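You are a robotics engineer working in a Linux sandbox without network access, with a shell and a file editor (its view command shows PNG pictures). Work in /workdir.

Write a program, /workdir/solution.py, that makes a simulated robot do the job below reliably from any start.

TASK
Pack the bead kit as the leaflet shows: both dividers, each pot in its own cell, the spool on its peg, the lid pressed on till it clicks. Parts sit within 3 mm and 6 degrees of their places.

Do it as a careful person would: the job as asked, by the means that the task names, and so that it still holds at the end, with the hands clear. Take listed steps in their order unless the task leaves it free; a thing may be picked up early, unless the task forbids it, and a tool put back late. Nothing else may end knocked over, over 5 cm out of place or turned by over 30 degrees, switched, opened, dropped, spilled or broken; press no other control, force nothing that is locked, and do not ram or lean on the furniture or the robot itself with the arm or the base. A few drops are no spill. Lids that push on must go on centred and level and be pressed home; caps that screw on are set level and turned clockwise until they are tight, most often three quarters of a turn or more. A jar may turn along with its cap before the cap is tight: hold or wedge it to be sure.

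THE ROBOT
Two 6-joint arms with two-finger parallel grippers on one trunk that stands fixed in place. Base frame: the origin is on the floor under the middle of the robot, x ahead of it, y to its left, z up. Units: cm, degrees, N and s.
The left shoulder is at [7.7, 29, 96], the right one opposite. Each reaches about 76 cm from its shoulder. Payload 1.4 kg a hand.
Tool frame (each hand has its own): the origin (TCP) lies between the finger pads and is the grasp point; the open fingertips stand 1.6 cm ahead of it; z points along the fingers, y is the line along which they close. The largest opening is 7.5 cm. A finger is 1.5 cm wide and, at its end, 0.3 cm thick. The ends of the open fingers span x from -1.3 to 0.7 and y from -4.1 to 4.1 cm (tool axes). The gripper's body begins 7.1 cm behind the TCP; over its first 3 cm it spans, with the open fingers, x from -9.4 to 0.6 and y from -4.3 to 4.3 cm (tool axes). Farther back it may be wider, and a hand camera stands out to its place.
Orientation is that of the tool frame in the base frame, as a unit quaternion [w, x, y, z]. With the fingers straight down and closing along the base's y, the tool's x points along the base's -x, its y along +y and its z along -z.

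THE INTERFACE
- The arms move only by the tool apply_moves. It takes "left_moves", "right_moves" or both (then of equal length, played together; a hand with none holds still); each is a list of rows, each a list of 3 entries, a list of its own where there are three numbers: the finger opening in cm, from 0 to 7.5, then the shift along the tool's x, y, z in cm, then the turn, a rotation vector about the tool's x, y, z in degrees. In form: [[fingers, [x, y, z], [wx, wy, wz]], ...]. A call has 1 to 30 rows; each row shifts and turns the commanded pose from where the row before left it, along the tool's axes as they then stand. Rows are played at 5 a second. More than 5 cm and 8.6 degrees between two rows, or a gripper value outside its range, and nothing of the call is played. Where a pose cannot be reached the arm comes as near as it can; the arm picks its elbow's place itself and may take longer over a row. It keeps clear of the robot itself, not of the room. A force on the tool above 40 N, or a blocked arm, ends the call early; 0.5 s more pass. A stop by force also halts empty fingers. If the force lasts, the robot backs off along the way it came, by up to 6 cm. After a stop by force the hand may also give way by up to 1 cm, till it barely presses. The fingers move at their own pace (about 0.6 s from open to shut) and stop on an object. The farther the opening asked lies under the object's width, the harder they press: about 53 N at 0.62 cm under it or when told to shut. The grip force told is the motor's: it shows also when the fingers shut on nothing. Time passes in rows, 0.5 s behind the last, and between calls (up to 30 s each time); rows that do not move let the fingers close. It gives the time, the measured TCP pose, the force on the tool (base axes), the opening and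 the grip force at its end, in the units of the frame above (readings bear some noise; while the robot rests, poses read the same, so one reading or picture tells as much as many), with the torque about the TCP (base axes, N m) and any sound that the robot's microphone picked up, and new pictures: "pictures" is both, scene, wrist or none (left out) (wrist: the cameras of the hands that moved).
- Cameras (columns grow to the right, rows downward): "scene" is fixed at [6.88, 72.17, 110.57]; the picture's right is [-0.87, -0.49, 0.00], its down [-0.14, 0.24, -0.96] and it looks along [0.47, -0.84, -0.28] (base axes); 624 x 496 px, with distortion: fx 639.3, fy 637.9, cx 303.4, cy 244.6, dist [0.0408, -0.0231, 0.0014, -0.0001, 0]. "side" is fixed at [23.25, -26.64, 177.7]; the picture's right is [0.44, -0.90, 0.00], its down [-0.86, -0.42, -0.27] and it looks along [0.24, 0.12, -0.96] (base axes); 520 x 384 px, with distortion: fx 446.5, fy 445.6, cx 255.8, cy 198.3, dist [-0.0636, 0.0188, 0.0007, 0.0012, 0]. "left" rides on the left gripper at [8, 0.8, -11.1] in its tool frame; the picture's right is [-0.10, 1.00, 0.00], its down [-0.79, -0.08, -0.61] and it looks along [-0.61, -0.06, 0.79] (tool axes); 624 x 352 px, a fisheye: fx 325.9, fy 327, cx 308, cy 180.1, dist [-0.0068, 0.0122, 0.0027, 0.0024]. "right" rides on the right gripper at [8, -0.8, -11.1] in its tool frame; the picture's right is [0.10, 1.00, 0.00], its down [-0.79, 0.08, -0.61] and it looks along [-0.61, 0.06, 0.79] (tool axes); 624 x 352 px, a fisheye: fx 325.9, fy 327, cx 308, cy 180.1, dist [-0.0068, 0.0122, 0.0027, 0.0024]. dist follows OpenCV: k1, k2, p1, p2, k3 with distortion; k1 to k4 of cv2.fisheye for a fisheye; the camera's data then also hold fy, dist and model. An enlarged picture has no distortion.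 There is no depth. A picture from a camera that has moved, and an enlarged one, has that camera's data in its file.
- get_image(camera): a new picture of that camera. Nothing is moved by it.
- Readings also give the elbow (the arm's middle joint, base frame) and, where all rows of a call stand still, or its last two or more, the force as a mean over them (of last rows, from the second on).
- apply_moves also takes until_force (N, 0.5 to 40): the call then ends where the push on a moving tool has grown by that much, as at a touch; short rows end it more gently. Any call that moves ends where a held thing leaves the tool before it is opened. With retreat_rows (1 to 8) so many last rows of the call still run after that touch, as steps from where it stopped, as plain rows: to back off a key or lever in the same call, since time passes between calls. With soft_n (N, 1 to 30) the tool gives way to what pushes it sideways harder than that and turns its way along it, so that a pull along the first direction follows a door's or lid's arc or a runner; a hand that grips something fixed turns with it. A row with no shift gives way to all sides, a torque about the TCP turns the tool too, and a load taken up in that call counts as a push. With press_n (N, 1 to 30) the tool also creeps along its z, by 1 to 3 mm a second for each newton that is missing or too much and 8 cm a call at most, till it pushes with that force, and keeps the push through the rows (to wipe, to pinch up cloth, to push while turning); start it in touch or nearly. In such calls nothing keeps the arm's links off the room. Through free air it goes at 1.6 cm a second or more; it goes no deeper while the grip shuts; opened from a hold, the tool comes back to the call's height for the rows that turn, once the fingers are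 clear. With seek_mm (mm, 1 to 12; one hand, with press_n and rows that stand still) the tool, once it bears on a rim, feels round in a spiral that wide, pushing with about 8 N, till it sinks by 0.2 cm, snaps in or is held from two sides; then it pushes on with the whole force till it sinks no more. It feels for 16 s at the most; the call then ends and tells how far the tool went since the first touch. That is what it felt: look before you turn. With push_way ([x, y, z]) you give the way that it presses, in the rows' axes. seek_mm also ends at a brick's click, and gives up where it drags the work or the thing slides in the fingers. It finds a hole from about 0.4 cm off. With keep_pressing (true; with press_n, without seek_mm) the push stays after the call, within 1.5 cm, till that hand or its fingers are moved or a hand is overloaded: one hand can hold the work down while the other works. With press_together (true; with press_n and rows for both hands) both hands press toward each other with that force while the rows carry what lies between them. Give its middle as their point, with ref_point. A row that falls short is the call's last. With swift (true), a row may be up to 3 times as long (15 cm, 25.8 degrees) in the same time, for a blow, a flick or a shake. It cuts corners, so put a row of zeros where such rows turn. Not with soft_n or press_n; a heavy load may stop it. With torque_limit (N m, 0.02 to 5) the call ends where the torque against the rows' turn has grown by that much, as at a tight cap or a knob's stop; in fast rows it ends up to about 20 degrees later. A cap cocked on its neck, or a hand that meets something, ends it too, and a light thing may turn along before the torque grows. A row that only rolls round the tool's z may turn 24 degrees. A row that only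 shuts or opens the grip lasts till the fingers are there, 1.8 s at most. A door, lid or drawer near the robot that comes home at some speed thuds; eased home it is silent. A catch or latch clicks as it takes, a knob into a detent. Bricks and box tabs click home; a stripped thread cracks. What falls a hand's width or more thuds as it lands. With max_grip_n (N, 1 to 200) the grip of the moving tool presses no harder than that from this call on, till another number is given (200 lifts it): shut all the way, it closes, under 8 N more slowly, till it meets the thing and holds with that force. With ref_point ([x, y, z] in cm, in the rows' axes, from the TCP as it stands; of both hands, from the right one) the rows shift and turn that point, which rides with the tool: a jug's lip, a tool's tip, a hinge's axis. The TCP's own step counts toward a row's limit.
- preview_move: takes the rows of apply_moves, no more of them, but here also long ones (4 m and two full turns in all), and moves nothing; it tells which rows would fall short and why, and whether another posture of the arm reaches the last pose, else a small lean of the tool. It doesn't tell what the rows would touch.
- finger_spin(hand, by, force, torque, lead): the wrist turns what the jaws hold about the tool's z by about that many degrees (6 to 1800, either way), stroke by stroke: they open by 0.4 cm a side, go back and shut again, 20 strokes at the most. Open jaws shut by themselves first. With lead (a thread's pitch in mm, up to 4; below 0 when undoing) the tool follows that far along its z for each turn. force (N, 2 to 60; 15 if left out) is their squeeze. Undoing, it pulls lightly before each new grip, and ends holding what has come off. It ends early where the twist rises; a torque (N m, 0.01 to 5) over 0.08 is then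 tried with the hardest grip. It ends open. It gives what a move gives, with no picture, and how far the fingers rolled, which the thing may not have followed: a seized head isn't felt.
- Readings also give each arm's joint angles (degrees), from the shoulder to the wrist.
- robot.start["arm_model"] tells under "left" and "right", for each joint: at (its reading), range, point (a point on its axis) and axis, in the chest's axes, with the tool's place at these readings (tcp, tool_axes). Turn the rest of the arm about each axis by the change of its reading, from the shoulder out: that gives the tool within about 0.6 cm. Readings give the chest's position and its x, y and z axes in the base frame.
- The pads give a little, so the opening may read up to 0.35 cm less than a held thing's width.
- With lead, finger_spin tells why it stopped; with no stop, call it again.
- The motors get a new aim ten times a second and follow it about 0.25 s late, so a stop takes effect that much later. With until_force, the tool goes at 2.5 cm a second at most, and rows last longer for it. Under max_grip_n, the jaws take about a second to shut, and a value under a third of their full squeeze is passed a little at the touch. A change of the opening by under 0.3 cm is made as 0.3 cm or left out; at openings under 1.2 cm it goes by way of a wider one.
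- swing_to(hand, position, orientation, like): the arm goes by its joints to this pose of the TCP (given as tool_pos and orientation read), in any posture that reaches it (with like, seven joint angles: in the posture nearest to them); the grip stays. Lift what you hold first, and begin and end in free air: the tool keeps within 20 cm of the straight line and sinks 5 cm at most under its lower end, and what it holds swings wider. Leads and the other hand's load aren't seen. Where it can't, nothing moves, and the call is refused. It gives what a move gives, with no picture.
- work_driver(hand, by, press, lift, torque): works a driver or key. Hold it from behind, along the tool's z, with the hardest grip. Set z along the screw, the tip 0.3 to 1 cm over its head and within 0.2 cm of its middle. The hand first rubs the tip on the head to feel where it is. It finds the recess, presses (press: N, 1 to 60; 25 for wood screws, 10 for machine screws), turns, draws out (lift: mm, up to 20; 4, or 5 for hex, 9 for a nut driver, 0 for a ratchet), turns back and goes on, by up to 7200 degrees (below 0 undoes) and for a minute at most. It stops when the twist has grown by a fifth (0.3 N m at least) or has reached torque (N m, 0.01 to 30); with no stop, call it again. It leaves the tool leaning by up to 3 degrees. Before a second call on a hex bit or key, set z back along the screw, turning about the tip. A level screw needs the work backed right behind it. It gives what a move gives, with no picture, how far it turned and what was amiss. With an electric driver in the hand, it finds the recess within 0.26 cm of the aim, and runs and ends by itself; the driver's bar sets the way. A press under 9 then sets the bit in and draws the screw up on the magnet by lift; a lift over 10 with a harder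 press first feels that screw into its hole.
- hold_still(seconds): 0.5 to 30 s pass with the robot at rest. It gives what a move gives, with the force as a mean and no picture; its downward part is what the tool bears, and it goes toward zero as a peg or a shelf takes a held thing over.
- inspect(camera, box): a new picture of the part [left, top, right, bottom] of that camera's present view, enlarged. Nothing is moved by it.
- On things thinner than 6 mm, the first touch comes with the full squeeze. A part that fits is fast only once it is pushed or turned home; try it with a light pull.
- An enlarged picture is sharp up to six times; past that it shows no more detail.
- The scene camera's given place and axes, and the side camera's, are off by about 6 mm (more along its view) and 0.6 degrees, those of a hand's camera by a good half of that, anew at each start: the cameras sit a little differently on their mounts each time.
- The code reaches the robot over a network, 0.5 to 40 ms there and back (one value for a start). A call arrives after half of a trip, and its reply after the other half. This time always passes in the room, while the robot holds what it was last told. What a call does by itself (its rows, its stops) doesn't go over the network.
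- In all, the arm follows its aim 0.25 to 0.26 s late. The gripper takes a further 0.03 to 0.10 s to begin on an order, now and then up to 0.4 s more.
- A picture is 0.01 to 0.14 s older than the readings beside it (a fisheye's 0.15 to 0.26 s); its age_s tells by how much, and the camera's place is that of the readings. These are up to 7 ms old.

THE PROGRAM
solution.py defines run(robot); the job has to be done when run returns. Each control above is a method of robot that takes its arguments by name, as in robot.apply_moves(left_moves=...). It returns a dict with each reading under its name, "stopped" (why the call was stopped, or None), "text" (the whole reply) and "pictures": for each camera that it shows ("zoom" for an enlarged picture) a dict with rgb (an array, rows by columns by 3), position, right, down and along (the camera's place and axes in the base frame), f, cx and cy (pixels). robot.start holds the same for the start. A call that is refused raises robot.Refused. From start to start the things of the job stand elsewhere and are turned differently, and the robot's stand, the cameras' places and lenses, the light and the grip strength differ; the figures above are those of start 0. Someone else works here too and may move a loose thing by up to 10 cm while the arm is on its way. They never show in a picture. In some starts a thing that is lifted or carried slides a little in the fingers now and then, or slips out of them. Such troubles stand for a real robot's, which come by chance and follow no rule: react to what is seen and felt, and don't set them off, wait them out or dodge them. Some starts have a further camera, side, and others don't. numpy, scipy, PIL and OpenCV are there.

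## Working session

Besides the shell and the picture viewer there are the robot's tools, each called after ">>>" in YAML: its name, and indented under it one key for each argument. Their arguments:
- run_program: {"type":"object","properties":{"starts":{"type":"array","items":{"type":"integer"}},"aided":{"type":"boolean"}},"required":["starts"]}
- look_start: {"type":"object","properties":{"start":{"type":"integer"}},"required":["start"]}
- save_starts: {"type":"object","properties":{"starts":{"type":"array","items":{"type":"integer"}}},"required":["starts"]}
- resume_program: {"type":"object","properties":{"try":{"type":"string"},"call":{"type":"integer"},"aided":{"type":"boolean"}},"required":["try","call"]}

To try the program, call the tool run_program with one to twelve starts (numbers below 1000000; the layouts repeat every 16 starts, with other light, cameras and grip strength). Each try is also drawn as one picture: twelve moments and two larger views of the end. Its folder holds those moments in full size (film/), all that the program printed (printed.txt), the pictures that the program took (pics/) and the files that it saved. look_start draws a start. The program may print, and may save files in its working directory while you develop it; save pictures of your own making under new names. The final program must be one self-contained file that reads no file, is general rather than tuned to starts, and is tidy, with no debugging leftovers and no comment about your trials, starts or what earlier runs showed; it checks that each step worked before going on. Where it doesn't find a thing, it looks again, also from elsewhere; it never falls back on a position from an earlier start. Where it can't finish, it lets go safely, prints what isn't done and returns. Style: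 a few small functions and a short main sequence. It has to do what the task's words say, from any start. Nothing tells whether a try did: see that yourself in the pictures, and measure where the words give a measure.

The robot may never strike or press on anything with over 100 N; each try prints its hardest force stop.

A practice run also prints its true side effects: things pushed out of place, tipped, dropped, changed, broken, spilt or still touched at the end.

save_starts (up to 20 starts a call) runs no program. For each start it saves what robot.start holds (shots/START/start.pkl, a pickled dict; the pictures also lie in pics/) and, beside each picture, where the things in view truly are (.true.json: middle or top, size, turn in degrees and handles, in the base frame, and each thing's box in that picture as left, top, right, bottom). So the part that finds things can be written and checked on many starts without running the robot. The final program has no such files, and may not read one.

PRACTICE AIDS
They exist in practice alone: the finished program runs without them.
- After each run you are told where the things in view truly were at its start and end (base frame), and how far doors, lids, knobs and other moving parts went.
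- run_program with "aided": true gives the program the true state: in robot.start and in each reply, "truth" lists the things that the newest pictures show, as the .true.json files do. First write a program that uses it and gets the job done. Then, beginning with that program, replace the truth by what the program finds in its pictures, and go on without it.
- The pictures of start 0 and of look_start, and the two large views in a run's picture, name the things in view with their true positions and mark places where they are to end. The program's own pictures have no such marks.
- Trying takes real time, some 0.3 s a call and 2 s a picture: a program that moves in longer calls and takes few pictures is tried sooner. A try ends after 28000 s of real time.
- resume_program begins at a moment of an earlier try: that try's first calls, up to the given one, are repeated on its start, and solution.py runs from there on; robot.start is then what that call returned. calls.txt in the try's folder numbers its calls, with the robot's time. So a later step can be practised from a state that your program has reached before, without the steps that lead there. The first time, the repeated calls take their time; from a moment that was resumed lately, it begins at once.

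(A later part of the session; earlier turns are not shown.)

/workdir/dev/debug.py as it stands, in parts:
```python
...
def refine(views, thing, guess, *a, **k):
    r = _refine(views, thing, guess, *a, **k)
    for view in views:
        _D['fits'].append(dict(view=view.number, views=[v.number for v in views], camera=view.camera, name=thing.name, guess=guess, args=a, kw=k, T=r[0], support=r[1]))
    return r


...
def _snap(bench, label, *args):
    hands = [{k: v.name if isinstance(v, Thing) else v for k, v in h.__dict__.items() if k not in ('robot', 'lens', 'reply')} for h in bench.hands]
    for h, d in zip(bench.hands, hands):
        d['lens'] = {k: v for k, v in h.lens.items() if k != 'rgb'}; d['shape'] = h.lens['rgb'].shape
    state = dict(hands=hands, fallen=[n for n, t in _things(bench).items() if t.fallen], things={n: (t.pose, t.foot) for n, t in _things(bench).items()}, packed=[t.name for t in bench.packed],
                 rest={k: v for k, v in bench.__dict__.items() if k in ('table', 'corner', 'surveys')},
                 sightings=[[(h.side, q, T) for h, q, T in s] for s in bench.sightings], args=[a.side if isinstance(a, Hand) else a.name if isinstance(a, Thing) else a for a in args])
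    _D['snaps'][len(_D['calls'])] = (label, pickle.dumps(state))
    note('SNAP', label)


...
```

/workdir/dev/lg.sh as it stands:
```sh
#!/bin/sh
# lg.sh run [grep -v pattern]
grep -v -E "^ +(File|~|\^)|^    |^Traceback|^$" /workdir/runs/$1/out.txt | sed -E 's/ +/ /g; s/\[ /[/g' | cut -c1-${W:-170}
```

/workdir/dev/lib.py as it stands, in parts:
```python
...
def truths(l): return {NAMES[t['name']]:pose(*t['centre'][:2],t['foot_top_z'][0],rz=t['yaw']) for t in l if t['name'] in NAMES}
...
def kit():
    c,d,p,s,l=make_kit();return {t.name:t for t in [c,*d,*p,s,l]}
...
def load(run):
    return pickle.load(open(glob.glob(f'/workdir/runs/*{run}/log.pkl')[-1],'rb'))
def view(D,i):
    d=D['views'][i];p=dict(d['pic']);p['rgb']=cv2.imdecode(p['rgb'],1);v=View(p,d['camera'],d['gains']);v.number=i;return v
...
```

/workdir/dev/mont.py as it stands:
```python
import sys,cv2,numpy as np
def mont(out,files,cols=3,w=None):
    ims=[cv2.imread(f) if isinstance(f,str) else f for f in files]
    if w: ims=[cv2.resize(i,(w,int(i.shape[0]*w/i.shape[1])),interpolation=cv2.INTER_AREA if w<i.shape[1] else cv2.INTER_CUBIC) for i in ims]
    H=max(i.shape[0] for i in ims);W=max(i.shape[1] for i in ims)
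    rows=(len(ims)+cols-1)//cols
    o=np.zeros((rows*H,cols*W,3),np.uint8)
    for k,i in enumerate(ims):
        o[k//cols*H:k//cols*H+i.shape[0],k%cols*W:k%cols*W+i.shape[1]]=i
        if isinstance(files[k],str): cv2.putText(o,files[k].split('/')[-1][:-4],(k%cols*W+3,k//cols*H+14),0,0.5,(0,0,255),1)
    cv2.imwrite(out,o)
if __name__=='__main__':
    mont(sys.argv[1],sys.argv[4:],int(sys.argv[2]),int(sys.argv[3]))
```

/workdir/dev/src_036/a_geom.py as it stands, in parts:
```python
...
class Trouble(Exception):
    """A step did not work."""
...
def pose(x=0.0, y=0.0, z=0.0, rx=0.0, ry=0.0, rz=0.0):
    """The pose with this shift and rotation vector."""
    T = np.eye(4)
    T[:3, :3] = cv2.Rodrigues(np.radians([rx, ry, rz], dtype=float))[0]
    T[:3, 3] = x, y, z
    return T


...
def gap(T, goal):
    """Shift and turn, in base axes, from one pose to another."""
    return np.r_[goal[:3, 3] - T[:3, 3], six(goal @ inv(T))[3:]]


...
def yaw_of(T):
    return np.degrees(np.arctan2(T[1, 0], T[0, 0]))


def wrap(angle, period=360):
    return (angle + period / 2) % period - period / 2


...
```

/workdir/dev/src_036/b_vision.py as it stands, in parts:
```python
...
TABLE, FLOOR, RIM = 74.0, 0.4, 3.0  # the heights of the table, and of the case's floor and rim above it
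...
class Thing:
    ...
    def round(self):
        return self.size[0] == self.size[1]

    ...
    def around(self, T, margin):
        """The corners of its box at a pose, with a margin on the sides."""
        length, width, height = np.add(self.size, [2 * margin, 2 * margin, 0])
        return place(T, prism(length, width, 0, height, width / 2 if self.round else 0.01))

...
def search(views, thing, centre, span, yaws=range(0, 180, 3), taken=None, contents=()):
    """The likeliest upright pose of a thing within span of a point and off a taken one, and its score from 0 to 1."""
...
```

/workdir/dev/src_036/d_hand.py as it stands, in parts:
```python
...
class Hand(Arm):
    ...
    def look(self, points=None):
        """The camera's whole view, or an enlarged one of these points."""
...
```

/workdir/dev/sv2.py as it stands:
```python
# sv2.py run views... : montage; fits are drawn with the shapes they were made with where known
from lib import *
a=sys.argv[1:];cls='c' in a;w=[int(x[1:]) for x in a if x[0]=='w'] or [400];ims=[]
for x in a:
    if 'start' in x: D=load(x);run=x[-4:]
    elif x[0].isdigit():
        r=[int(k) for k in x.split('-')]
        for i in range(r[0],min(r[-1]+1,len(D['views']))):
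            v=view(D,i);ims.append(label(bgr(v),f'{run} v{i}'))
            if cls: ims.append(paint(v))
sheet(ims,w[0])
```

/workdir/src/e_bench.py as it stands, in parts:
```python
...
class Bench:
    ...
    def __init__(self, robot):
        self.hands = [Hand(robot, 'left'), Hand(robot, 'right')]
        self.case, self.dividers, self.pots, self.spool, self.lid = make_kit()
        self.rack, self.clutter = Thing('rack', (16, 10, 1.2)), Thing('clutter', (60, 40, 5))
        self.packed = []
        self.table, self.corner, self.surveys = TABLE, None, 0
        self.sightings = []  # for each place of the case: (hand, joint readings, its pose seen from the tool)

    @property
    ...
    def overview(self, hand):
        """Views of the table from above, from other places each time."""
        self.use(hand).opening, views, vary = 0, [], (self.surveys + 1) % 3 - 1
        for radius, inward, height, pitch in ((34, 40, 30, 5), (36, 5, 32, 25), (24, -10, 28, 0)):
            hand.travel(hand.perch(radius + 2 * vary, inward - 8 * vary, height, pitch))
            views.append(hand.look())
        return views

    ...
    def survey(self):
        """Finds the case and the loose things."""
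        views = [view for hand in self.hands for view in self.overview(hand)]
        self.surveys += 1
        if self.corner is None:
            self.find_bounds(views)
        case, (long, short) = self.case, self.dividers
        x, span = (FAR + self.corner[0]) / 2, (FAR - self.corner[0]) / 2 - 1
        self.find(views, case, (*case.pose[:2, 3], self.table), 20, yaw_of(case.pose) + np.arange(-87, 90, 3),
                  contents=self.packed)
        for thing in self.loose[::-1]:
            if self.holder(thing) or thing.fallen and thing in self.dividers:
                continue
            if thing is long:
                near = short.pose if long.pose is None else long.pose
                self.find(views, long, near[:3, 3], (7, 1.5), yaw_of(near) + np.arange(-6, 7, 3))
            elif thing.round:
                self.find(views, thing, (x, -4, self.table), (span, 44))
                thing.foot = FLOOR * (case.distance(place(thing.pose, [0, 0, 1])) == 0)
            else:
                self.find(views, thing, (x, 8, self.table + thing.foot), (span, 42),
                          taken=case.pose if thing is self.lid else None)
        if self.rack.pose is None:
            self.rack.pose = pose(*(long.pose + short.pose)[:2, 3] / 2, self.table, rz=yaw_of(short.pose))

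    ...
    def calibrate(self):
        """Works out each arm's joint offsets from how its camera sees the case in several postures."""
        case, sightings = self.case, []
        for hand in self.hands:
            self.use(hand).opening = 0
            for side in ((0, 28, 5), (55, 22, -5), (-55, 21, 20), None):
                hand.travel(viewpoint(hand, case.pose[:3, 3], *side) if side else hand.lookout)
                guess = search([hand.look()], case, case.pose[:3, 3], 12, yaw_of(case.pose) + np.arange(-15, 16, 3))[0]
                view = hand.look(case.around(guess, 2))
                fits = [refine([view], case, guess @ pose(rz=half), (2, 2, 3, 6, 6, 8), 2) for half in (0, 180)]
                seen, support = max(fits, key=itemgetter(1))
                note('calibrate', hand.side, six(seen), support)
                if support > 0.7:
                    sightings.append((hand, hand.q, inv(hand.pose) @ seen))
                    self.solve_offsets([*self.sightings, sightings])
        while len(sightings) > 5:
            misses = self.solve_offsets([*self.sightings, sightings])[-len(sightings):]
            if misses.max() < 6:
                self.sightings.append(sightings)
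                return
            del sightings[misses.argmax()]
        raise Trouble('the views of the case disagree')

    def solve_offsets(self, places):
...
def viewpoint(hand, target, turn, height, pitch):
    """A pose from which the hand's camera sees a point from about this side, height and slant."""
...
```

>>> run_program:
  starts: [1107,1108,1112,1113,1114,1115]
  aided: true

```text
start 1107: the program ran to its end; ended at 831 s after 401 calls; force stops 0; side effects: none; picture: runs/039_start1107/film.png
truly, at the start (base frame, cm): purple bead case middle [47.2, 1.9, 75.5], turned -122.0 degrees; long divider middle [41.7, 23.5, 75.8], turned -90.0 degrees; short divider middle [46.7, 23.5, 75.8], turned -90.0 degrees; pink bead pot middle [45.1, -18.5, 76.1], turned 68.0 degrees; yellow bead pot middle [42.0, -25.3, 76.1], turned 5.0 degrees; blue bead pot middle [53.7, -23.6, 76.1], turned 95.0 degrees; orange bead pot middle [44.3, -39.0, 76.1], turned -68.0 degrees; elastic cord spool middle [35.7, -34.4, 76.0], turned -3.0 degrees; clear case lid middle [63.0, 11.2, 76.7], turned 96.0 degrees
truly, at the end (base frame, cm): purple bead case middle [40.7, 3.0, 75.5], turned 58.0 degrees; long divider middle [42.3, 5.6, 75.6], turned -122.0 degrees; short divider middle [42.2, 5.5, 75.6], turned -32.0 degrees; pink bead pot middle [45.1, -18.5, 76.1], turned 68.0 degrees; yellow bead pot middle [42.0, -25.3, 76.1], turned 5.0 degrees; blue bead pot middle [53.7, -23.6, 76.1], turned 95.0 degrees; orange bead pot middle [44.3, -39.0, 76.1], turned -68.0 degrees; elastic cord spool middle [35.7, -34.4, 76.0], turned -3.0 degrees; clear case lid middle [63.0, 11.2, 76.7], turned 96.0 degrees; gift box middle [45.2, 55.5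, 76.0], turned -90.0 degrees
g: staged drop
g: staged drop

start 1108: the program ran to its end; ended at 474 s after 209 calls; force stops 0; side effects: none; picture: runs/039_start1108/film.png
truly, at the start (base frame, cm): purple bead case middle [37.9, 5.5, 75.5], turned 140.0 degrees; long divider middle [36.7, 33.5, 75.8], turned -90.0 degrees; short divider middle [41.7, 33.5, 75.8], turned -90.0 degrees; pink bead pot middle [49.0, -24.4, 76.1], turned 25.0 degrees; yellow bead pot middle [56.0, 14.3, 76.1], turned -85.0 degrees; blue bead pot middle [52.1, 6.8, 76.1], turned -29.0 degrees; orange bead pot middle [56.8, -12.6, 76.1], turned 47.0 degrees; elastic cord spool middle [53.4, -4.7, 76.0], turned 8.0 degrees; clear case lid middle [52.2, 32.5, 76.7], turned 91.0 degrees
truly, at the end (base frame, cm): purple bead case middle [37.9, 5.5, 75.5], turned 140.0 degrees; long divider middle [36.7, 10.0, 75.9], turned 142.0 degrees; short divider middle [41.7, 33.5, 75.8], turned -90.0 degrees; pink bead pot middle [49.0, -24.4, 76.1], turned 25.0 degrees; yellow bead pot middle [56.0, 14.3, 76.1], turned -85.0 degrees; blue bead pot middle [52.1, 6.8, 76.1], turned -29.0 degrees; orange bead pot middle [56.8, -12.6, 76.1], turned 47.0 degrees; elastic cord spool middle [53.4, -4.7, 76.0], turned 8.0 degrees; clear case lid middle [52.2, 32.5, 76.7], turned 91.0 degrees
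g: staged drop
lay_out: the long divider could not be picked up
take_stock: the long divider lies flat
lay_out: the long divider could not be picked up
take_stock: the long divider lies flat
lay_out: the long divider could not be picked up
take_stock: the long divider lies flat
lay_out: the long divider could not be picked up
take_stock: the long divider lies flat
lay_out: the long divider could not be picked up
take_stock: the long divider lies flat
lay_out: the long divider could not be picked up
take_stock: the long divider lies flat
Not packed: long divider, short divider, pink pot, yellow pot, blue pot, orange pot, spool, lid.

start 1112: the program ran to its end; ended at 853 s after 407 calls; force stops 0; side effects: none; picture: runs/039_start1112/film.png
truly, at the start (base frame, cm): purple bead case middle [40.8, 17.5, 75.5], turned 123.0 degrees; long divider middle [41.7, 33.5, 75.8], turned -90.0 degrees; short divider middle [46.7, 33.5, 75.8], turned -90.0 degrees; pink bead pot middle [39.3, -24.3, 76.1], turned 101.0 degrees; yellow bead pot middle [40.5, -14.7, 76.1], turned -149.0 degrees; blue bead pot middle [55.9, -2.8, 76.1], turned 134.0 degrees; orange bead pot middle [46.7, 2.5, 76.1], turned 36.0 degrees; elastic cord spool middle [59.7, -16.7, 76.0], turned -50.0 degrees; clear case lid middle [61.3, 13.5, 76.7], turned -111.0 degrees
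truly, at the end (base frame, cm): purple bead case middle [39.7, 3.8, 75.5], turned 58.0 degrees; long divider middle [41.2, 6.3, 75.6], turned -122.0 degrees; short divider middle [43.6, 8.9, 76.7], turned 125.0 degrees; pink bead pot middle [39.3, -24.3, 76.1], turned 101.0 degrees; yellow bead pot middle [40.5, -14.7, 76.1], turned -149.0 degrees; blue bead pot middle [55.9, -2.8, 76.1], turned 134.0 degrees; orange bead pot middle [40.3, -31.4, 76.1], turned -10.0 degrees; elastic cord spool middle [59.7, -16.7, 76.0], turned -50.0 degrees; clear case lid middle [61.3, 13.5, 76.7], turned -111.0 degrees
g: staged drop
g: staged drop
lay_out: the short divider could not be picked up
take_stock: the short divider lies flat
lay_out: the short divider could not be picked up
take_stock: the short divider lies flat
lay_out: the short divider could not be picked up
take_stock: the short divider lies flat
lay_out: the short divider could not be picked up
take_stock: the short divider lies flat
lay_out: the short divider could not be picked up
take_stock: the short divider lies flat
lay_out: the short divider could not be picked up
take_stock: the short divider lies flat
Not packed: short divider, pink pot, yellow pot, blue pot, orange pot, spool, lid.

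start 1113: the program ran to its end; ended at 866 s after 436 calls; force stops 0; side effects: none; picture: runs/039_start1113/film.png
truly, at the start (base frame, cm): purple bead case middle [45.4, 15.3, 75.5], turned -168.0 degrees; long divider middle [41.7, 33.5, 75.8], turned -90.0 degrees; short divider middle [46.7, 33.5, 75.8], turned -90.0 degrees; pink bead pot middle [56.8, -1.7, 76.1], turned -72.0 degrees; yellow bead pot middle [47.2, 4.0, 76.1], turned -64.0 degrees; blue bead pot middle [65.2, -8.7, 76.1], turned -141.0 degrees; orange bead pot middle [42.4, -4.6, 76.1], turned -83.0 degrees; elastic cord spool middle [60.3, 11.9, 76.0], turned 174.0 degrees; clear case lid middle [62.2, 28.6, 76.7], turned 93.0 degrees
truly, at the end (base frame, cm): purple bead case middle [40.6, 2.3, 75.5], turned 56.0 degrees; long divider middle [42.2, 4.8, 75.6], turned -124.0 degrees; short divider middle [42.3, 4.7, 75.6], turned -33.0 degrees; pink bead pot middle [56.8, -1.7, 76.1], turned -72.0 degrees; yellow bead pot middle [49.1, -29.3, 76.1], turned -110.0 degrees; blue bead pot middle [65.2, -8.7, 76.1], turned -141.0 degrees; orange bead pot middle [42.2, -29.4, 76.1], turned -131.0 degrees; elastic cord spool middle [60.3, 11.9, 76.0], turned 174.0 degrees; clear case lid middle [62.2, 28.6, 76.7], turned 93.0 degrees
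g: staged drop
g: staged drop

start 1114: the program ran to its end; ended at 1054 s after 528 calls; force stops 0; side effects: none; picture: runs/039_start1114/film.png
truly, at the start (base frame, cm): purple bead case middle [62.8, 6.5, 75.5], turned 73.0 degrees; long divider middle [41.7, 23.5, 75.8], turned -90.0 degrees; short divider middle [46.7, 23.5, 75.8], turned -90.0 degrees; pink bead pot middle [52.4, -16.8, 76.1], turned -94.0 degrees; yellow bead pot middle [35.7, -19.1, 76.1], turned -1.0 degrees; blue bead pot middle [47.4, -24.3, 76.1], turned -17.0 degrees; orange bead pot middle [38.2, -2.1, 76.1], turned 6.0 degrees; elastic cord spool middle [50.7, 3.9, 76.0], turned 21.0 degrees; clear case lid middle [61.8, 30.8, 76.7], turned 5.0 degrees; gift box middle [45.2, 55.5, 76.0], turned -90.0 degrees
truly, at the end (base frame, cm): purple bead case middle [41.1, 1.8, 75.5], turned 52.0 degrees; long divider middle [43.0, 4.2, 75.6], turned -127.0 degrees; short divider middle [42.9, 4.2, 75.6], turned -37.0 degrees; pink bead pot middle [52.4, -16.8, 76.1], turned -94.0 degrees; yellow bead pot middle [35.7, -19.1, 76.1], turned -1.0 degrees; blue bead pot middle [47.4, -24.3, 76.1], turned -17.0 degrees; orange bead pot middle [41.8, -29.2, 76.1], turned -39.0 degrees; elastic cord spool middle [48.5, -31.1, 76.0], turned -23.0 degrees; clear case lid middle [61.8, 30.8, 76.7], turned 5.0 degrees; gift box middle [45.2, 55.5, 76.0], turned -90.0 degrees
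take_stock: the views of the case disagree
take_stock: the views of the case disagree
g: staged drop
g: staged drop

start 1115: the program ran to its end; ended at 1207 s after 750 calls; force stops 0; side effects: kit short is still touched; picture: runs/039_start1115/film.png
truly, at the start (base frame, cm): purple bead case middle [38.9, -3.5, 75.5], turned -172.0 degrees; long divider middle [36.7, 28.5, 75.8], turned -90.0 degrees; short divider middle [41.7, 28.5, 75.8], turned -90.0 degrees; pink bead pot middle [35.7, 9.2, 76.1], turned -143.0 degrees; yellow bead pot middle [46.8, -18.9, 76.1], turned 164.0 degrees; blue bead pot middle [60.3, -6.0, 76.1], turned -97.0 degrees; orange bead pot middle [30.3, -28.2, 76.1], turned 92.0 degrees; elastic cord spool middle [59.2, -24.2, 76.0], turned 113.0 degrees; clear case lid middle [55.4, 18.7, 76.7], turned 68.0 degrees
truly, at the end (base frame, cm): purple bead case middle [36.5, -1.5, 75.5], turned -140.0 degrees; long divider middle [34.1, -3.5, 75.6], turned 40.0 degrees; short divider middle [31.1, -31.1, 100.4], turned -108.0 degrees; pink bead pot middle [35.7, 9.2, 76.1], turned -143.0 degrees; yellow bead pot middle [46.8, -18.9, 76.1], turned 164.0 degrees; blue bead pot middle [60.3, -6.0, 76.1], turned -97.0 degrees; orange bead pot middle [30.3, -28.2, 76.1], turned 92.0 degrees; elastic cord spool middle [59.2, -24.2, 76.0], turned 113.0 degrees; clear case lid middle [55.4, 18.7, 76.7], turned 68.0 degrees; gift box middle [40.2, 60.5, 76.0], turned -90.0 degrees
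g: staged drop
g: staged drop
g: the short divider does not go in
g: the short divider does not go in
g: the short divider does not go in
```

```bash
cd /workdir && W=200 dev/lg.sh 039_start1114 | grep -E "calibrate|offsets|TROUBLE|tips| case \[" | head -64 | cut -c1-175; echo; W=190 dev/lg.sh 039_start1115 | sed -n '/STAGED short/,$p' | grep -v -E " find |  case|case (left|right)" | head -36
```

```text
 40 c17 v5 case [67.50 9.90 74.00 0.00 0.00 162.00]
 55 c23 v7 tips 20 [8.06 0.86 -10.96 -28.52 -31.35 91.71]
 71 c30 v9 tips 20 [7.78 -0.66 -10.74 -30.58 -27.66 81.06]
 86 c36 v11 calibrate left [68.53 7.72 75.56 -3.86 3.00 162.72] 0.58
 90 c39 v13 calibrate left [66.61 0.40 72.69 0.47 12.32 -15.63] 0.34
 95 c42 v15 calibrate left [66.93 7.59 73.67 23.78 9.08 151.00] 0.30
 101 c45 v17 calibrate left [63.04 11.11 74.76 -7.76 -0.62 164.30] 0.30
 110 c50 v19 calibrate right [60.57 6.26 73.99 1.63 -2.45 -19.85] 0.35
 115 c53 v21 calibrate right [66.23 2.46 74.71 -0.42 2.20 162.51] 0.41
 122 c56 v23 calibrate right [64.44 3.99 74.46 0.44 -6.35 161.75] 0.41
 133 c60 v25 calibrate right [69.65 8.65 74.76 -1.41 -9.90 163.87] 0.51
 133 c60 v25 TROUBLE the views of the case disagree
 166 c76 v31 case [67.30 9.90 74.00 0.00 0.00 162.00]
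 180 c82 v33 tips 20 [8.07 0.86 -10.96 -28.52 -31.35 91.71]
 196 c89 v35 tips 20 [7.78 -0.66 -10.73 -30.58 -27.66 81.06]
 212 c95 v37 calibrate left [66.51 8.64 72.08 4.20 -0.04 163.65] 0.30
 216 c98 v39 calibrate left [62.88 1.35 73.76 4.45 2.69 163.79] 0.33
 221 c101 v41 calibrate left [66.83 7.62 73.65 24.23 9.08 150.83] 0.30
 227 c104 v43 calibrate left [62.75 11.33 75.07 -5.53 -0.48 163.64] 0.32
 236 c109 v45 calibrate right [65.34 3.26 75.99 -1.77 -6.08 161.58] 0.44
 241 c112 v47 calibrate right [66.18 3.79 73.91 0.41 1.30 162.73] 0.41
 249 c116 v49 calibrate right [64.42 3.96 74.47 0.61 -6.42 161.71] 0.43
 260 c120 v51 calibrate right [69.60 8.65 74.74 -1.42 -9.83 163.86] 0.51
 260 c120 v51 TROUBLE the views of the case disagree
 293 c136 v57 case [64.70 6.30 74.00 0.00 0.00 69.00]
 307 c142 v59 tips 20 [8.07 0.87 -10.96 -28.52 -31.35 91.71]
 323 c149 v61 tips 20 [7.79 -0.66 -10.73 -30.58 -27.66 81.06]
 338 c155 v63 calibrate left [64.02 5.24 75.50 -4.11 -1.57 73.22] 0.95
 338 c155 v63 offsets [-0.00 0.06 0.48 3.41 0.70 -0.31 -0.00 -0.00 0.00 -0.00 0.00 -0.00 -0.21] rms 0.12 max 1.14
 342 c158 v65 calibrate left [63.07 6.48 74.03 -0.43 -0.39 73.32] 0.95
 342 c158 v65 offsets [-0.00 0.31 0.58 3.12 0.18 -1.49 -0.00 -0.00 -0.00 -0.00 0.00 -0.00 -0.20] rms 0.40 max 1.04
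 347 c161 v67 calibrate left [62.96 6.37 73.85 -0.69 0.02 72.02] 0.97
 347 c161 v67 offsets [0.00 0.12 0.84 3.23 0.53 -0.78 0.00 0.00 -0.00 -0.00 -0.00 0.00 -0.21] rms 0.54 max 1.14
 353 c164 v69 calibrate left [62.49 6.48 73.31 -0.13 0.44 72.88] 0.95
 353 c164 v69 offsets [0.00 0.86 1.60 1.69 0.40 -1.23 0.00 0.00 -0.00 0.00 -0.00 0.00 -0.36] rms 0.65 max 1.33
 362 c169 v71 calibrate right [63.55 7.87 75.50 1.60 -3.38 71.41] 0.95
 362 c169 v71 offsets [-0.46 0.83 1.67 1.64 0.41 -1.24 0.13 0.04 0.38 2.72 1.06 -1.79 -0.35] rms 0.58 max 1.40
 366 c172 v73 calibrate right [63.01 6.46 73.60 0.30 0.38 72.69] 0.74
 366 c172 v73 offsets [-0.48 0.79 1.64 1.69 0.39 -1.21 0.16 -0.03 0.38 2.69 1.09 -1.90 -0.33] rms 0.59 max 1.37
 372 c175 v75 calibrate right [63.12 6.77 74.01 -0.38 -0.54 73.01] 0.89
 372 c175 v75 offsets [-0.62 0.82 1.61 1.70 0.39 -1.17 -0.24 0.37 0.38 2.39 0.69 -2.35 -0.34] rms 0.66 max 1.60
 382 c179 v77 calibrate right [62.78 6.72 73.57 0.41 0.19 73.05] 0.84
 382 c179 v77 offsets [-0.66 0.79 1.65 1.68 0.39 -1.20 -0.36 0.56 1.17 1.32 0.65 -2.48 -0.33] rms 0.67 max 1.84
 382 c179 v77 offsets [-0.66 0.79 1.65 1.68 0.39 -1.20 -0.36 0.56 1.17 1.32 0.65 -2.48 -0.33] rms 0.67 max 1.84
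 414 c194 v83 find case [62.79 6.78 73.67 0.00 0.00 73.06] 0.52
 467 c218 v85 sight case [62.18 9.79 73.65 -0.09 -0.08 72.92] moved [-0.61 3.01 -0.02] score 0.40 support 0.49
 472 c222 v86 sight case [62.47 13.31 73.75 -0.10 -0.16 73.43] moved [0.29 3.51 0.11] score 0.42 support 0.51
 477 c226 v87 sight case [62.79 14.43 73.68 -0.20 -0.09 73.33] moved [0.32 1.13 -0.08] score 0.53 support 0.81
 511 c244 v89 calibrate left [42.04 -1.53 73.91 0.51 0.39 137.88] 0.98
 511 c244 v89 offsets [-0.68 0.87 1.58 1.63 0.44 -1.24 -0.37 0.49 1.16 1.37 0.63 -2.48 -0.29] rms 0.71 max 1.87
 517 c248 v91 calibrate left [42.02 -1.56 73.84 0.08 0.57 137.69] 0.97
 517 c248 v91 offsets [-0.67 0.99 1.53 1.55 0.49 -1.26 -0.37 0.49 1.14 1.38 0.63 -2.48 -0.29] rms 0.71 max 1.88
 524 c251 v93 calibrate left [41.87 -1.53 73.89 0.36 0.86 137.86] 0.97
 524 c251 v93 offsets [-0.70 1.06 0.89 2.10 0.56 -1.33 -0.38 0.47 1.12 1.41 0.62 -2.47 -0.27] rms 0.76 max 1.91
 529 c254 v95 calibrate left [41.86 -1.43 73.87 0.64 0.60 137.72] 0.95
 529 c254 v95 offsets [-0.73 0.86 1.67 1.47 0.54 -1.46 -0.44 0.37 1.05 1.52 0.59 -2.45 -0.22] rms 0.79 max 2.00
 537 c258 v97 calibrate right [41.75 -1.22 73.77 0.72 0.10 137.76] 0.91
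 537 c258 v97 offsets [-0.62 0.83 2.05 1.13 0.56 -1.40 -0.45 0.25 1.21 1.50 0.63 -2.39 -0.22] rms 0.85 max 2.01
 543 c262 v99 calibrate right [41.79 -1.39 73.76 1.52 0.31 137.77] 0.93
 543 c262 v99 offsets [-0.58 0.81 2.16 1.04 0.56 -1.37 -0.44 0.19 1.29 1.46 0.68 -2.34 -0.22] rms 0.93 max 3.79
 551 c266 v101 calibrate right [41.89 -1.37 73.96 0.29 -0.34 137.70] 0.97
 551 c266 v101 offsets [-0.58 0.78 2.19 1.03 0.55 -1.34 -0.46 0.18 1.47 1.31 0.68 -2.38 -0.20] rms 0.92 max 3.85
 561 c270 v103 calibrate right [41.94 -1.34 73.78 0.18 -0.36 137.56] 0.93
 561 c270 v103 offsets [-0.59 0.79 2.30 0.93 0.56 -1.34 -0.45 0.24 1.39 1.31 0.72 -2.40 -0.21] rms 0.90 max 3.72

 614 c298 v82 STAGED short divider 0.60 [37.34 9.43 82.02 0.00 0.00 -66.25]
 620 c301 v82 !! None ['heard: thud']
 621 c302 v82 TROUBLE staged drop
 630 c306 v82 SNAP recover_divider short divider
 653 c315 v86 fallen short divider [37.87 12.83 73.99 0.00 0.00 110.00] 0.52 [0.52 0.37 0.30 0.30 0.33 0.33 0.33 0.34 0.34 0.32]
 653 c315 v86 fallen short divider [38.27 13.63 73.99 0.00 0.00 110.00] 0.34 [0.34 0.33 0.32 0.30 0.27 0.25 0.23 0.21 0.19 0.17]
 690 c332 v94 CHECK long divider [0.03 0.04 -0.01 -0.00 -0.02 -0.01] 0.67
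 690 c332 v94 SNAP pack short divider
 690 c332 v94 plan short divider 6.62 ('right', array([34.71, -3.71, 129.77]), 'pitch', 20)
 699 c336 v95 sight short divider [38.19 13.64 74.01 0.00 -0.00 109.46] moved [0.33 0.82 0.01] score 0.91 support 0.77
 706 c340 v95 gripped 0.21 [-0.02 0.01 0.17 -0.11 0.25 0.11] q [54.96 67.67 46.29 50.21 72.14 -54.29]
 709 c342 v95 SNAP slot_in 
 720 c348 v97 SEEN short divider [-0.22 0.37 4.37 -0.07 -3.20 0.00] change [-0.30 -0.01 0.28 0.00 -0.81 0.03] support 0.79
 724 c349 v97 AIM [-1.13 -0.08 0.14] away [-0.07 -0.03 -1.14 -0.08 0.04 -0.13] q [43.89 31.64 101.98 40.90 66.80 -87.28]
 728 c354 v99 SEEN short divider [0.34 -0.21 3.55 -0.09 -2.71 0.04] change [-0.02 -0.00 0.02 0.00 -0.15 0.01] support 0.80
 728 c354 v99 AIM [-0.28 0.38 0.03] away [-0.07 -0.25 -0.65 -0.21 -0.06 -0.04] q [43.98 32.50 101.97 39.91 66.84 -87.08]
 729 c357 v101 SEEN short divider [0.26 -0.40 3.56 -0.47 -2.35 0.06] change [0.01 -0.00 -0.00 0.00 0.06 -0.01] support 0.79
 729 c357 v101 AIM [0.09 0.10 0.05] away [-0.27 -0.31 -0.68 -0.19 0.46 -0.05] q [43.99 32.49 101.96 39.59 67.17 -87.06]
 731 c360 v103 SEEN short divider [0.15 0.21 2.30 1.57 -2.62 0.30] change [-0.01 0.01 0.02 0.00 -0.46 -0.01] support 0.84
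 731 c360 v103 ENDS [0.15 0.19 2.10 0.14 0.23 2.50]
 734 c363 v105 SEEN short divider [0.15 0.21 2.30 1.74 -2.61 0.30] change [-0.01 0.00 -0.00 0.00 0.00 -0.01] support 0.83
 734 c363 v105 ENDS [0.15 0.19 2.10 0.14 0.23 2.50]
 736 c366 v107 SEEN short divider [0.16 0.20 2.31 2.12 -2.64 0.25] change [0.01 -0.00 0.01 0.00 -0.02 0.01] support 0.81
 736 c366 v107 ENDS [0.16 0.18 2.11 0.15 0.22 2.51]
 738 c369 v109 SEEN short divider [0.13 0.18 2.28 2.06 -2.62 0.29] change [-0.02 0.00 -0.01 0.00 0.03 0.06] support 0.81
 741 c371 v109 SNAP slot_in 
 746 c375 v111 SEEN short divider [0.22 -0.12 4.06 0.14 -2.05 -0.51] change [0.02 -0.00 -0.01 0.00 0.54 -0.02] support 0.77
 749 c376 v111 AIM [-1.49 0.04 -0.21] away [0.09 0.06 -1.26 0.04 -0.08 0.20] q [43.99 30.95 102.89 40.70 66.83 -87.00]
 753 c381 v113 SEEN short divider [0.18 -0.30 3.43 -0.74 -2.77 -0.13] change [-0.01 0.00 -0.01 0.00 -0.05 -0.02] support 0.81
 753 c381 v113 AIM [0.10 -0.09 -0.15] away [-0.23 -0.18 -0.52 -0.68 0.39 0.14] q [43.88 31.82 103.51 38.50 66.70 -87.25]
 755 c384 v115 SEEN short divider [0.14 0.22 2.38 0.95 -2.72 -0.12] change [-0.03 0.01 -0.01 0.00 -0.06 0.04] support 0.81
 755 c384 v115 ENDS [0.15 0.23 2.18 0.14 0.21 2.59]
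 757 c387 v117 SEEN short divider [0.14 0.33 2.40 1.61 -2.98 -0.15] change [0.01 -0.01 0.02 0.00 -0.32 -0.02] support 0.80
 757 c387 v117 ENDS [0.14 0.35 2.17 0.13 0.32 2.62]
 757 c387 v117 ENDS [0.14 0.35 2.17 0.13 0.32 2.62]
 761 c389 v117 SNAP slot_in 
```

```bash
cd /workdir/dev && python3 sv2.py 039_start1114 0-5 c w470
```

```text
(no output)
```

View /workdir/dev/a.png

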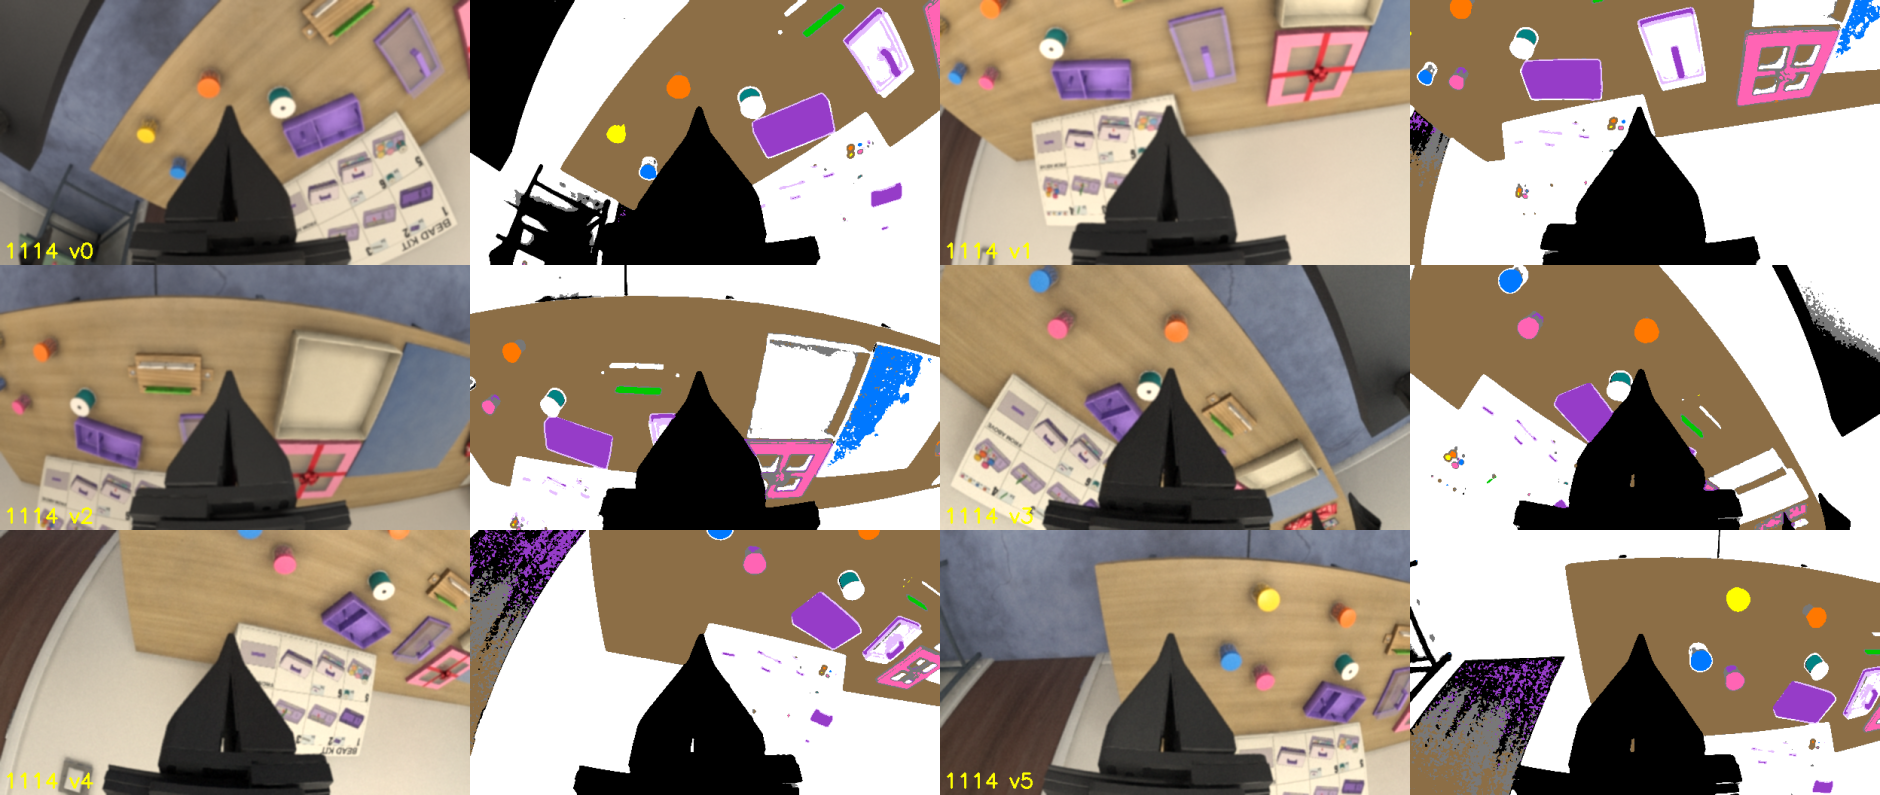

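```bash
cd /workdir/dev && cat > t15.py <<'EOF'
from lib import *
K=kit();case=K['case']
for run in sys.argv[1:]:
    D=load(run);t=truths([D['views'][11]['truth']['case']])['case'] if 'case' in D['views'][11]['truth'] else None
    vs=[view(D,i) for i in range(6)]
    f=[search(vs[k:k+3],case,(50,0,TABLE),(28,40)) for k in (0,3)]
    g=max(f,key=itemgetter(1))[0]
    s=' '.join('%4.0f(%.2f,%.0f)'%(wrap(yaw_of(T)-yaw_of(t),180),sc,norm(gap(T,t)[:2])) for T,sc in f)+' |'
    first=[i for i,v in enumerate(D['views']) if any(f['view']==i and f['name']=='case' for f in D['fits'])][:8]
    for i in first:
        T,sc=search([view(D,i-1)],case,t[:3,3],12)
        s+=' %4.0f(%.2f)'%(wrap(yaw_of(T)-yaw_of(t),180),sc)
    print(run[-9:],t[:2,3].round(),s,flush=True)
EOF
R=$(cd ../runs; ls -d 029_* 039_* 038_start111[01] 038_start110[469] 036_start1105); set -- $R; n=$(( $# / 2 )); A=$(echo $R | cut -d' ' -f1-$n); B=$(echo $R | cut -d' ' -f$((n+1))-); (python3 t15.py $A > r1.txt 2>&1 & python3 t15.py $B > r2.txt 2>&1; wait); cat r1.txt r2.txt | cut -c1-200
```

```text
start1008 [41.00 -6.00]    3(0.68,2)   -3(0.48,1) |    0(0.68)    3(0.58)    0(0.63)    0(0.72)   -3(0.66)    0(0.56)   -3(0.60)    0(0.54)
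start1010 [ 57.00 -11.00]   -4(0.50,5)   -1(0.48,2) |   -4(0.72)   -4(0.59)   -1(0.54)    2(0.53)   -4(0.58)   -1(0.59)    2(0.60)   -1(0.58)
start1011 [ 47.00   2.00]    2(0.58,1)   -1(0.49,3) |    2(0.64)    2(0.67)    2(0.60)   -1(0.51)    2(0.56)   -1(0.68)   -1(0.53)    2(0.63)
start1012 [ 38.00   6.00]    4(0.53,2)   88(0.42,6) |    1(0.62)    1(0.64)    1(0.51)    1(0.56)   -5(0.57)   -2(0.68)   -5(0.55)    1(0.55)
start1013 [ 50.00   4.00]    0(0.47,0)   87(0.37,6) |    0(0.64)    0(0.64)    0(0.58)    3(0.52)   87(0.55)    0(0.59)    0(0.62)    0(0.58)
start1015 [ 57.00   3.00]   -1(0.56,2)   -1(0.54,3) |   -1(0.59)   -1(0.60)   -4(0.59)   -1(0.51)   -1(0.63)   -1(0.63)   -1(0.57)   -1(0.57)
start1016 [ 41.00  18.00]    0(0.70,1)  -87(0.41,7) |    3(0.69)    3(0.67)    3(0.64)    3(0.61)   -6(0.57)    0(0.59)    0(0.55)    3(0.52)
start1017 [ 45.00  15.00]    3(0.64,1)   78(0.42,5) |    0(0.70)    0(0.60)    3(0.54)    0(0.56)   78(0.49)    0(0.59)    0(0.62)   -9(0.48)
start1019 [39.00 -4.00]   -2(0.46,2)    4(0.48,2) |    4(0.58)    1(0.61)  -89(0.52)    4(0.57)    1(0.61)    1(0.65)    1(0.62)   -2(0.58)
start1020 [52.00 -3.00]    2(0.45,2)    2(0.38,2) |   -1(0.64)   -1(0.50)   -1(0.59)    5(0.51)    5(0.66)   -1(0.57)   -1(0.59)   -4(0.58)
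start1021 [35.00 -3.00]   -1(0.42,2)   -1(0.57,1) |    5(0.54)    2(0.59)   -1(0.58)    2(0.60)   -1(0.69)   -1(0.67)   -1(0.64)   -1(0.60)
start1023 [ 48.00   4.00]   -1(0.72,3)   -1(0.52,1) |   -1(0.73)   -1(0.64)    2(0.60)   -1(0.69)   -1(0.61)   -1(0.60)   -4(0.59)    2(0.57)
start1105 [ 37.00 -12.00]   -1(0.59,2)   -4(0.79,2) |   -1(0.66)   -1(0.59)    2(0.61)   -4(0.53)   -1(0.68)   -1(0.62)   -1(0.56)   -1(0.67)
start1104 [41.00 -6.00]    3(0.68,2)   -3(0.45,1) |    0(0.67)    3(0.59)    0(0.61)    3(0.74)   -3(0.65)    0(0.58)    0(0.58)    0(0.55)
start1106 [ 57.00 -11.00]   -4(0.49,5)   -1(0.46,2) |   -4(0.70)   -4(0.60)   -1(0.53)   -1(0.55)   -4(0.58)   -1(0.58)   -1(0.61)   -1(0.58)
start1109 [ 50.00   4.00]    0(0.47,1)    6(0.38,4) |    0(0.66)    0(0.65)    0(0.59)    6(0.52)   87(0.55)    0(0.58)    0(0.60)   -3(0.58)
start1110 [ 53.00   6.00]   -5(0.57,3)   -2(0.55,3) |   -2(0.72)   -2(0.59)   -2(0.58)    4(0.51)    1(0.65)    1(0.58)    1(0.61)   -5(0.53)
start1111 [ 57.00   3.00]   -1(0.58,2)   -1(0.57,4) |   -1(0.60)   -1(0.60)   -7(0.57)   -1(0.53)   -1(0.64)   -1(0.63)   -1(0.58)   -1(0.57)
start1107 [ 47.00   2.00]    2(0.55,1)   -4(0.46,4) |    2(0.62)    2(0.66)   -1(0.58)   -4(0.52)    2(0.57)   -1(0.68)   -1(0.54)    2(0.66)
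start1108 [ 38.00   6.00]    1(0.69,1)   88(0.41,6) |    1(0.72)    1(0.66)    4(0.59)    1(0.58)   -5(0.57)   -2(0.67)   -5(0.57)    1(0.54)
start1112 [ 41.00  18.00]    0(0.70,2)   90(0.40,5) |    3(0.69)    3(0.66)    0(0.64)    0(0.59)   -6(0.58)    0(0.58)    0(0.56)    0(0.51)
start1113 [ 45.00  15.00]    0(0.66,1)   78(0.42,5) |    3(0.70)    0(0.61)    0(0.54)    0(0.56)   78(0.48)    0(0.59)    0(0.62)   -3(0.46)
start1114 [ 63.00   6.00]   89(0.43,6)   -4(0.42,2) |  -88(0.56)  -88(0.49)   89(0.43)   86(0.46)  -79(0.44)   -1(0.53)   -7(0.45)   -1(0.44)
start1115 [39.00 -4.00]   -2(0.47,1)    4(0.51,3) |    4(0.54)    1(0.64)   -2(0.59)    1(0.59)    1(0.60)    1(0.67)   -2(0.64)   -5(0.58)
```

```bash
cd /workdir && cat > /tmp/e6.py <<'EOF'
import sys,re
sys.path.insert(0,'dev'); from ed import sub
sub('e_bench.py',("""                guess = search([hand.look()], case, case.pose[:3, 3], 12, yaw_of(case.pose) + np.arange(-15, 16, 3))[0]
                view = hand.look(case.around(guess, 2))
                fits = [refine([view], case, guess @ pose(rz=half), (2, 2, 3, 6, 6, 8), 2) for half in (0, 180)]
                seen, support = max(fits, key=itemgetter(1))
""","""                seen, support = self.spot_case(hand, range(0, 360, 180 if sightings else 90))
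"""),
("""        raise Trouble('the views of the case disagree')
""","""        self.variation += 1
        raise Trouble('the views of the case disagree')

    def spot_case(self, hand, turns):
        \"\"\"The best fit of the case to a hand's view, about its last place and these turns from it, with its support.\"\"\"
        case, whole, yaws = self.case, hand.look(), yaw_of(self.case.pose) + np.arange(-15, 16, 3)
        guesses = [search([whole], case, case.pose[:3, 3], 12, yaws + turn)[0] for turn in turns]
        view = hand.look(np.vstack([case.around(guess, 2) for guess in guesses]))
        return max((refine([view], case, guess, (2, 2, 3, 6, 6, 8), 2) for guess in guesses), key=itemgetter(1))
"""),
("        case, sightings = self.case, []\n","        sightings = []\n"),
("viewpoint(hand, case.pose[:3, 3], *side)","viewpoint(hand, self.case.pose[:3, 3], *side)"),
("self.table, self.corner, self.surveys = TABLE, None, 0","self.table, self.corner, self.variation = TABLE, None, 0"),
("(self.surveys + 1) % 3 - 1","(self.variation + 1) % 3 - 1"),
("        self.surveys += 1\n","        self.variation += 1\n"))
EOF
python3 /tmp/e6.py; sed -i "s/'table', 'corner', 'surveys'/'table', 'corner', 'variation'/" dev/debug.py; awk 'length>120 && !/note\(/{print FILENAME": "FNR}' src/*.py; cd dev; cat > t16.py <<'EOF'
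from lib import *
K=kit();case=K['case']
for run in sys.argv[1:]:
    D=load(run);t=truths([D['views'][11]['truth']['case']])['case']
    vs=[view(D,i) for i in range(6)]
    f=[search(vs[k:k+3],case,(50,0,TABLE),(28,40)) for k in (0,3)];s=''
    first=[i for i,v in enumerate(D['views']) if any(f['view']==i and f['name']=='case' for f in D['fits'])][:8]
    for g,i in ((f[0][0],first[0]),(f[1][0],first[0]),(f[1][0],first[4])):
        whole,v=view(D,i-1),view(D,i);yaws=yaw_of(g)+np.arange(-15,16,3)
        fits=[refine([v],case,search([whole],case,g[:3,3],12,yaws+k)[0],(2,2,3,6,6,8),2) for k in range(0,360,90)]
        T,su=max(fits,key=itemgetter(1))
        s+=' | %4.0f %s'%(wrap(yaw_of(T)-yaw_of(t)),np.sort([x[1] for x in fits])[::-1])
    print(run[-9:],s,flush=True)
EOF
R=$(cd ../runs; ls -d 029_* 039_* 038_start111[01] 036_start1105); set -- $R; n=$(( $# / 2 )); A=$(echo $R | cut -d' ' -f1-$n); B=$(echo $R | cut -d' ' -f$((n+1))-); (python3 t16.py $A > r1.txt 2>&1 & python3 t16.py $B > r2.txt 2>&1; wait); cat r1.txt r2.txt | cut -c1-200
```

```text
start1008  |    1 [ 0.87  0.73  0.25  0.23] |    1 [ 0.87  0.73  0.25  0.23] |   -2 [ 0.99  0.80  0.45  0.25]
start1010  |   -4 [ 0.94  0.77  0.25  0.25] |   -4 [ 0.94  0.77  0.53  0.46] |   -1 [ 0.92  0.80  0.47  0.38]
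start1011  |    2 [ 0.89  0.71  0.49  0.47] |    2 [ 0.89  0.71  0.49  0.47] |    2 [ 0.85  0.62  0.41  0.31]
start1012  |    0 [ 0.97  0.76  0.25  0.24] |    0 [ 0.97  0.76  0.25  0.24] |   -4 [ 0.85  0.68  0.42  0.26]
start1013  |    1 [ 0.98  0.84  0.56  0.44] |    1 [ 0.98  0.84  0.56  0.44] |   -1 [ 0.94  0.86  0.31  0.29]
start1015  |   -1 [ 0.94  0.86  0.28  0.21] |   -1 [ 0.94  0.86  0.28  0.21] |   -1 [ 0.96  0.77  0.48  0.39]
start1016  |    2 [ 0.97  0.79  0.25  0.21] |    2 [ 0.97  0.79  0.25  0.21] |   -4 [ 0.92  0.80  0.37  0.19]
start1017  |    1 [ 0.99  0.78  0.36  0.23] |    1 [ 0.99  0.78  0.36  0.23] |    2 [ 0.93  0.75  0.47  0.38]
start1019  |    0 [ 0.94  0.73  0.33  0.18] |    0 [ 0.94  0.73  0.33  0.18] |    1 [ 0.95  0.77  0.57  0.51]
start1020  |   -1 [ 0.96  0.78  0.46  0.37] |   -1 [ 0.96  0.78  0.46  0.37] |    3 [ 0.92  0.78  0.43  0.42]
start1021  |    2 [ 0.98  0.79  0.54  0.34] |    2 [ 0.98  0.79  0.54  0.34] |   -0 [ 0.99  0.81  0.49  0.36]
start1023  |   -2 [ 0.96  0.77  0.62  0.50] |   -2 [ 0.96  0.77  0.62  0.50] |   -0 [ 0.85  0.74  0.35  0.16]
start1105  |   -0 [ 0.97  0.80  0.35  0.35] |   -0 [ 0.97  0.80  0.35  0.35] |   -3 [ 0.98  0.81  0.47  0.46]
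start1110  |   -3 [ 0.95  0.74  0.45  0.36] |   -3 [ 0.95  0.74  0.45  0.36] |    0 [ 0.93  0.77  0.35  0.30]
start1111  |   -1 [ 0.94  0.84  0.27  0.25] |   -1 [ 0.94  0.84  0.27  0.25] |   -1 [ 0.98  0.78  0.48  0.40]
start1107  |    2 [ 0.93  0.75  0.52  0.50] |    2 [ 0.93  0.75  0.52  0.50] |    2 [ 0.91  0.75  0.50  0.40]
start1108  |    1 [ 0.96  0.75  0.64  0.50] |    1 [ 0.96  0.75  0.64  0.50] |   -3 [ 0.86  0.69  0.43  0.21]
start1112  |    1 [ 0.99  0.80  0.20  0.20] |    1 [ 0.99  0.80  0.20  0.20] |   -4 [ 0.96  0.84  0.35  0.32]
start1113  |    1 [ 0.99  0.78  0.31  0.24] |    1 [ 0.99  0.78  0.31  0.23] |    2 [ 0.92  0.74  0.31  0.29]
start1114  |    0 [ 0.97  0.81  0.58  0.43] |    0 [ 0.97  0.81  0.58  0.43] |   -1 [ 0.96  0.76  0.35  0.34]
start1115  |   -0 [ 0.97  0.79  0.35  0.23] |   -0 [ 0.97  0.79  0.35  0.23] |    2 [ 0.96  0.75  0.00  0.00]
```

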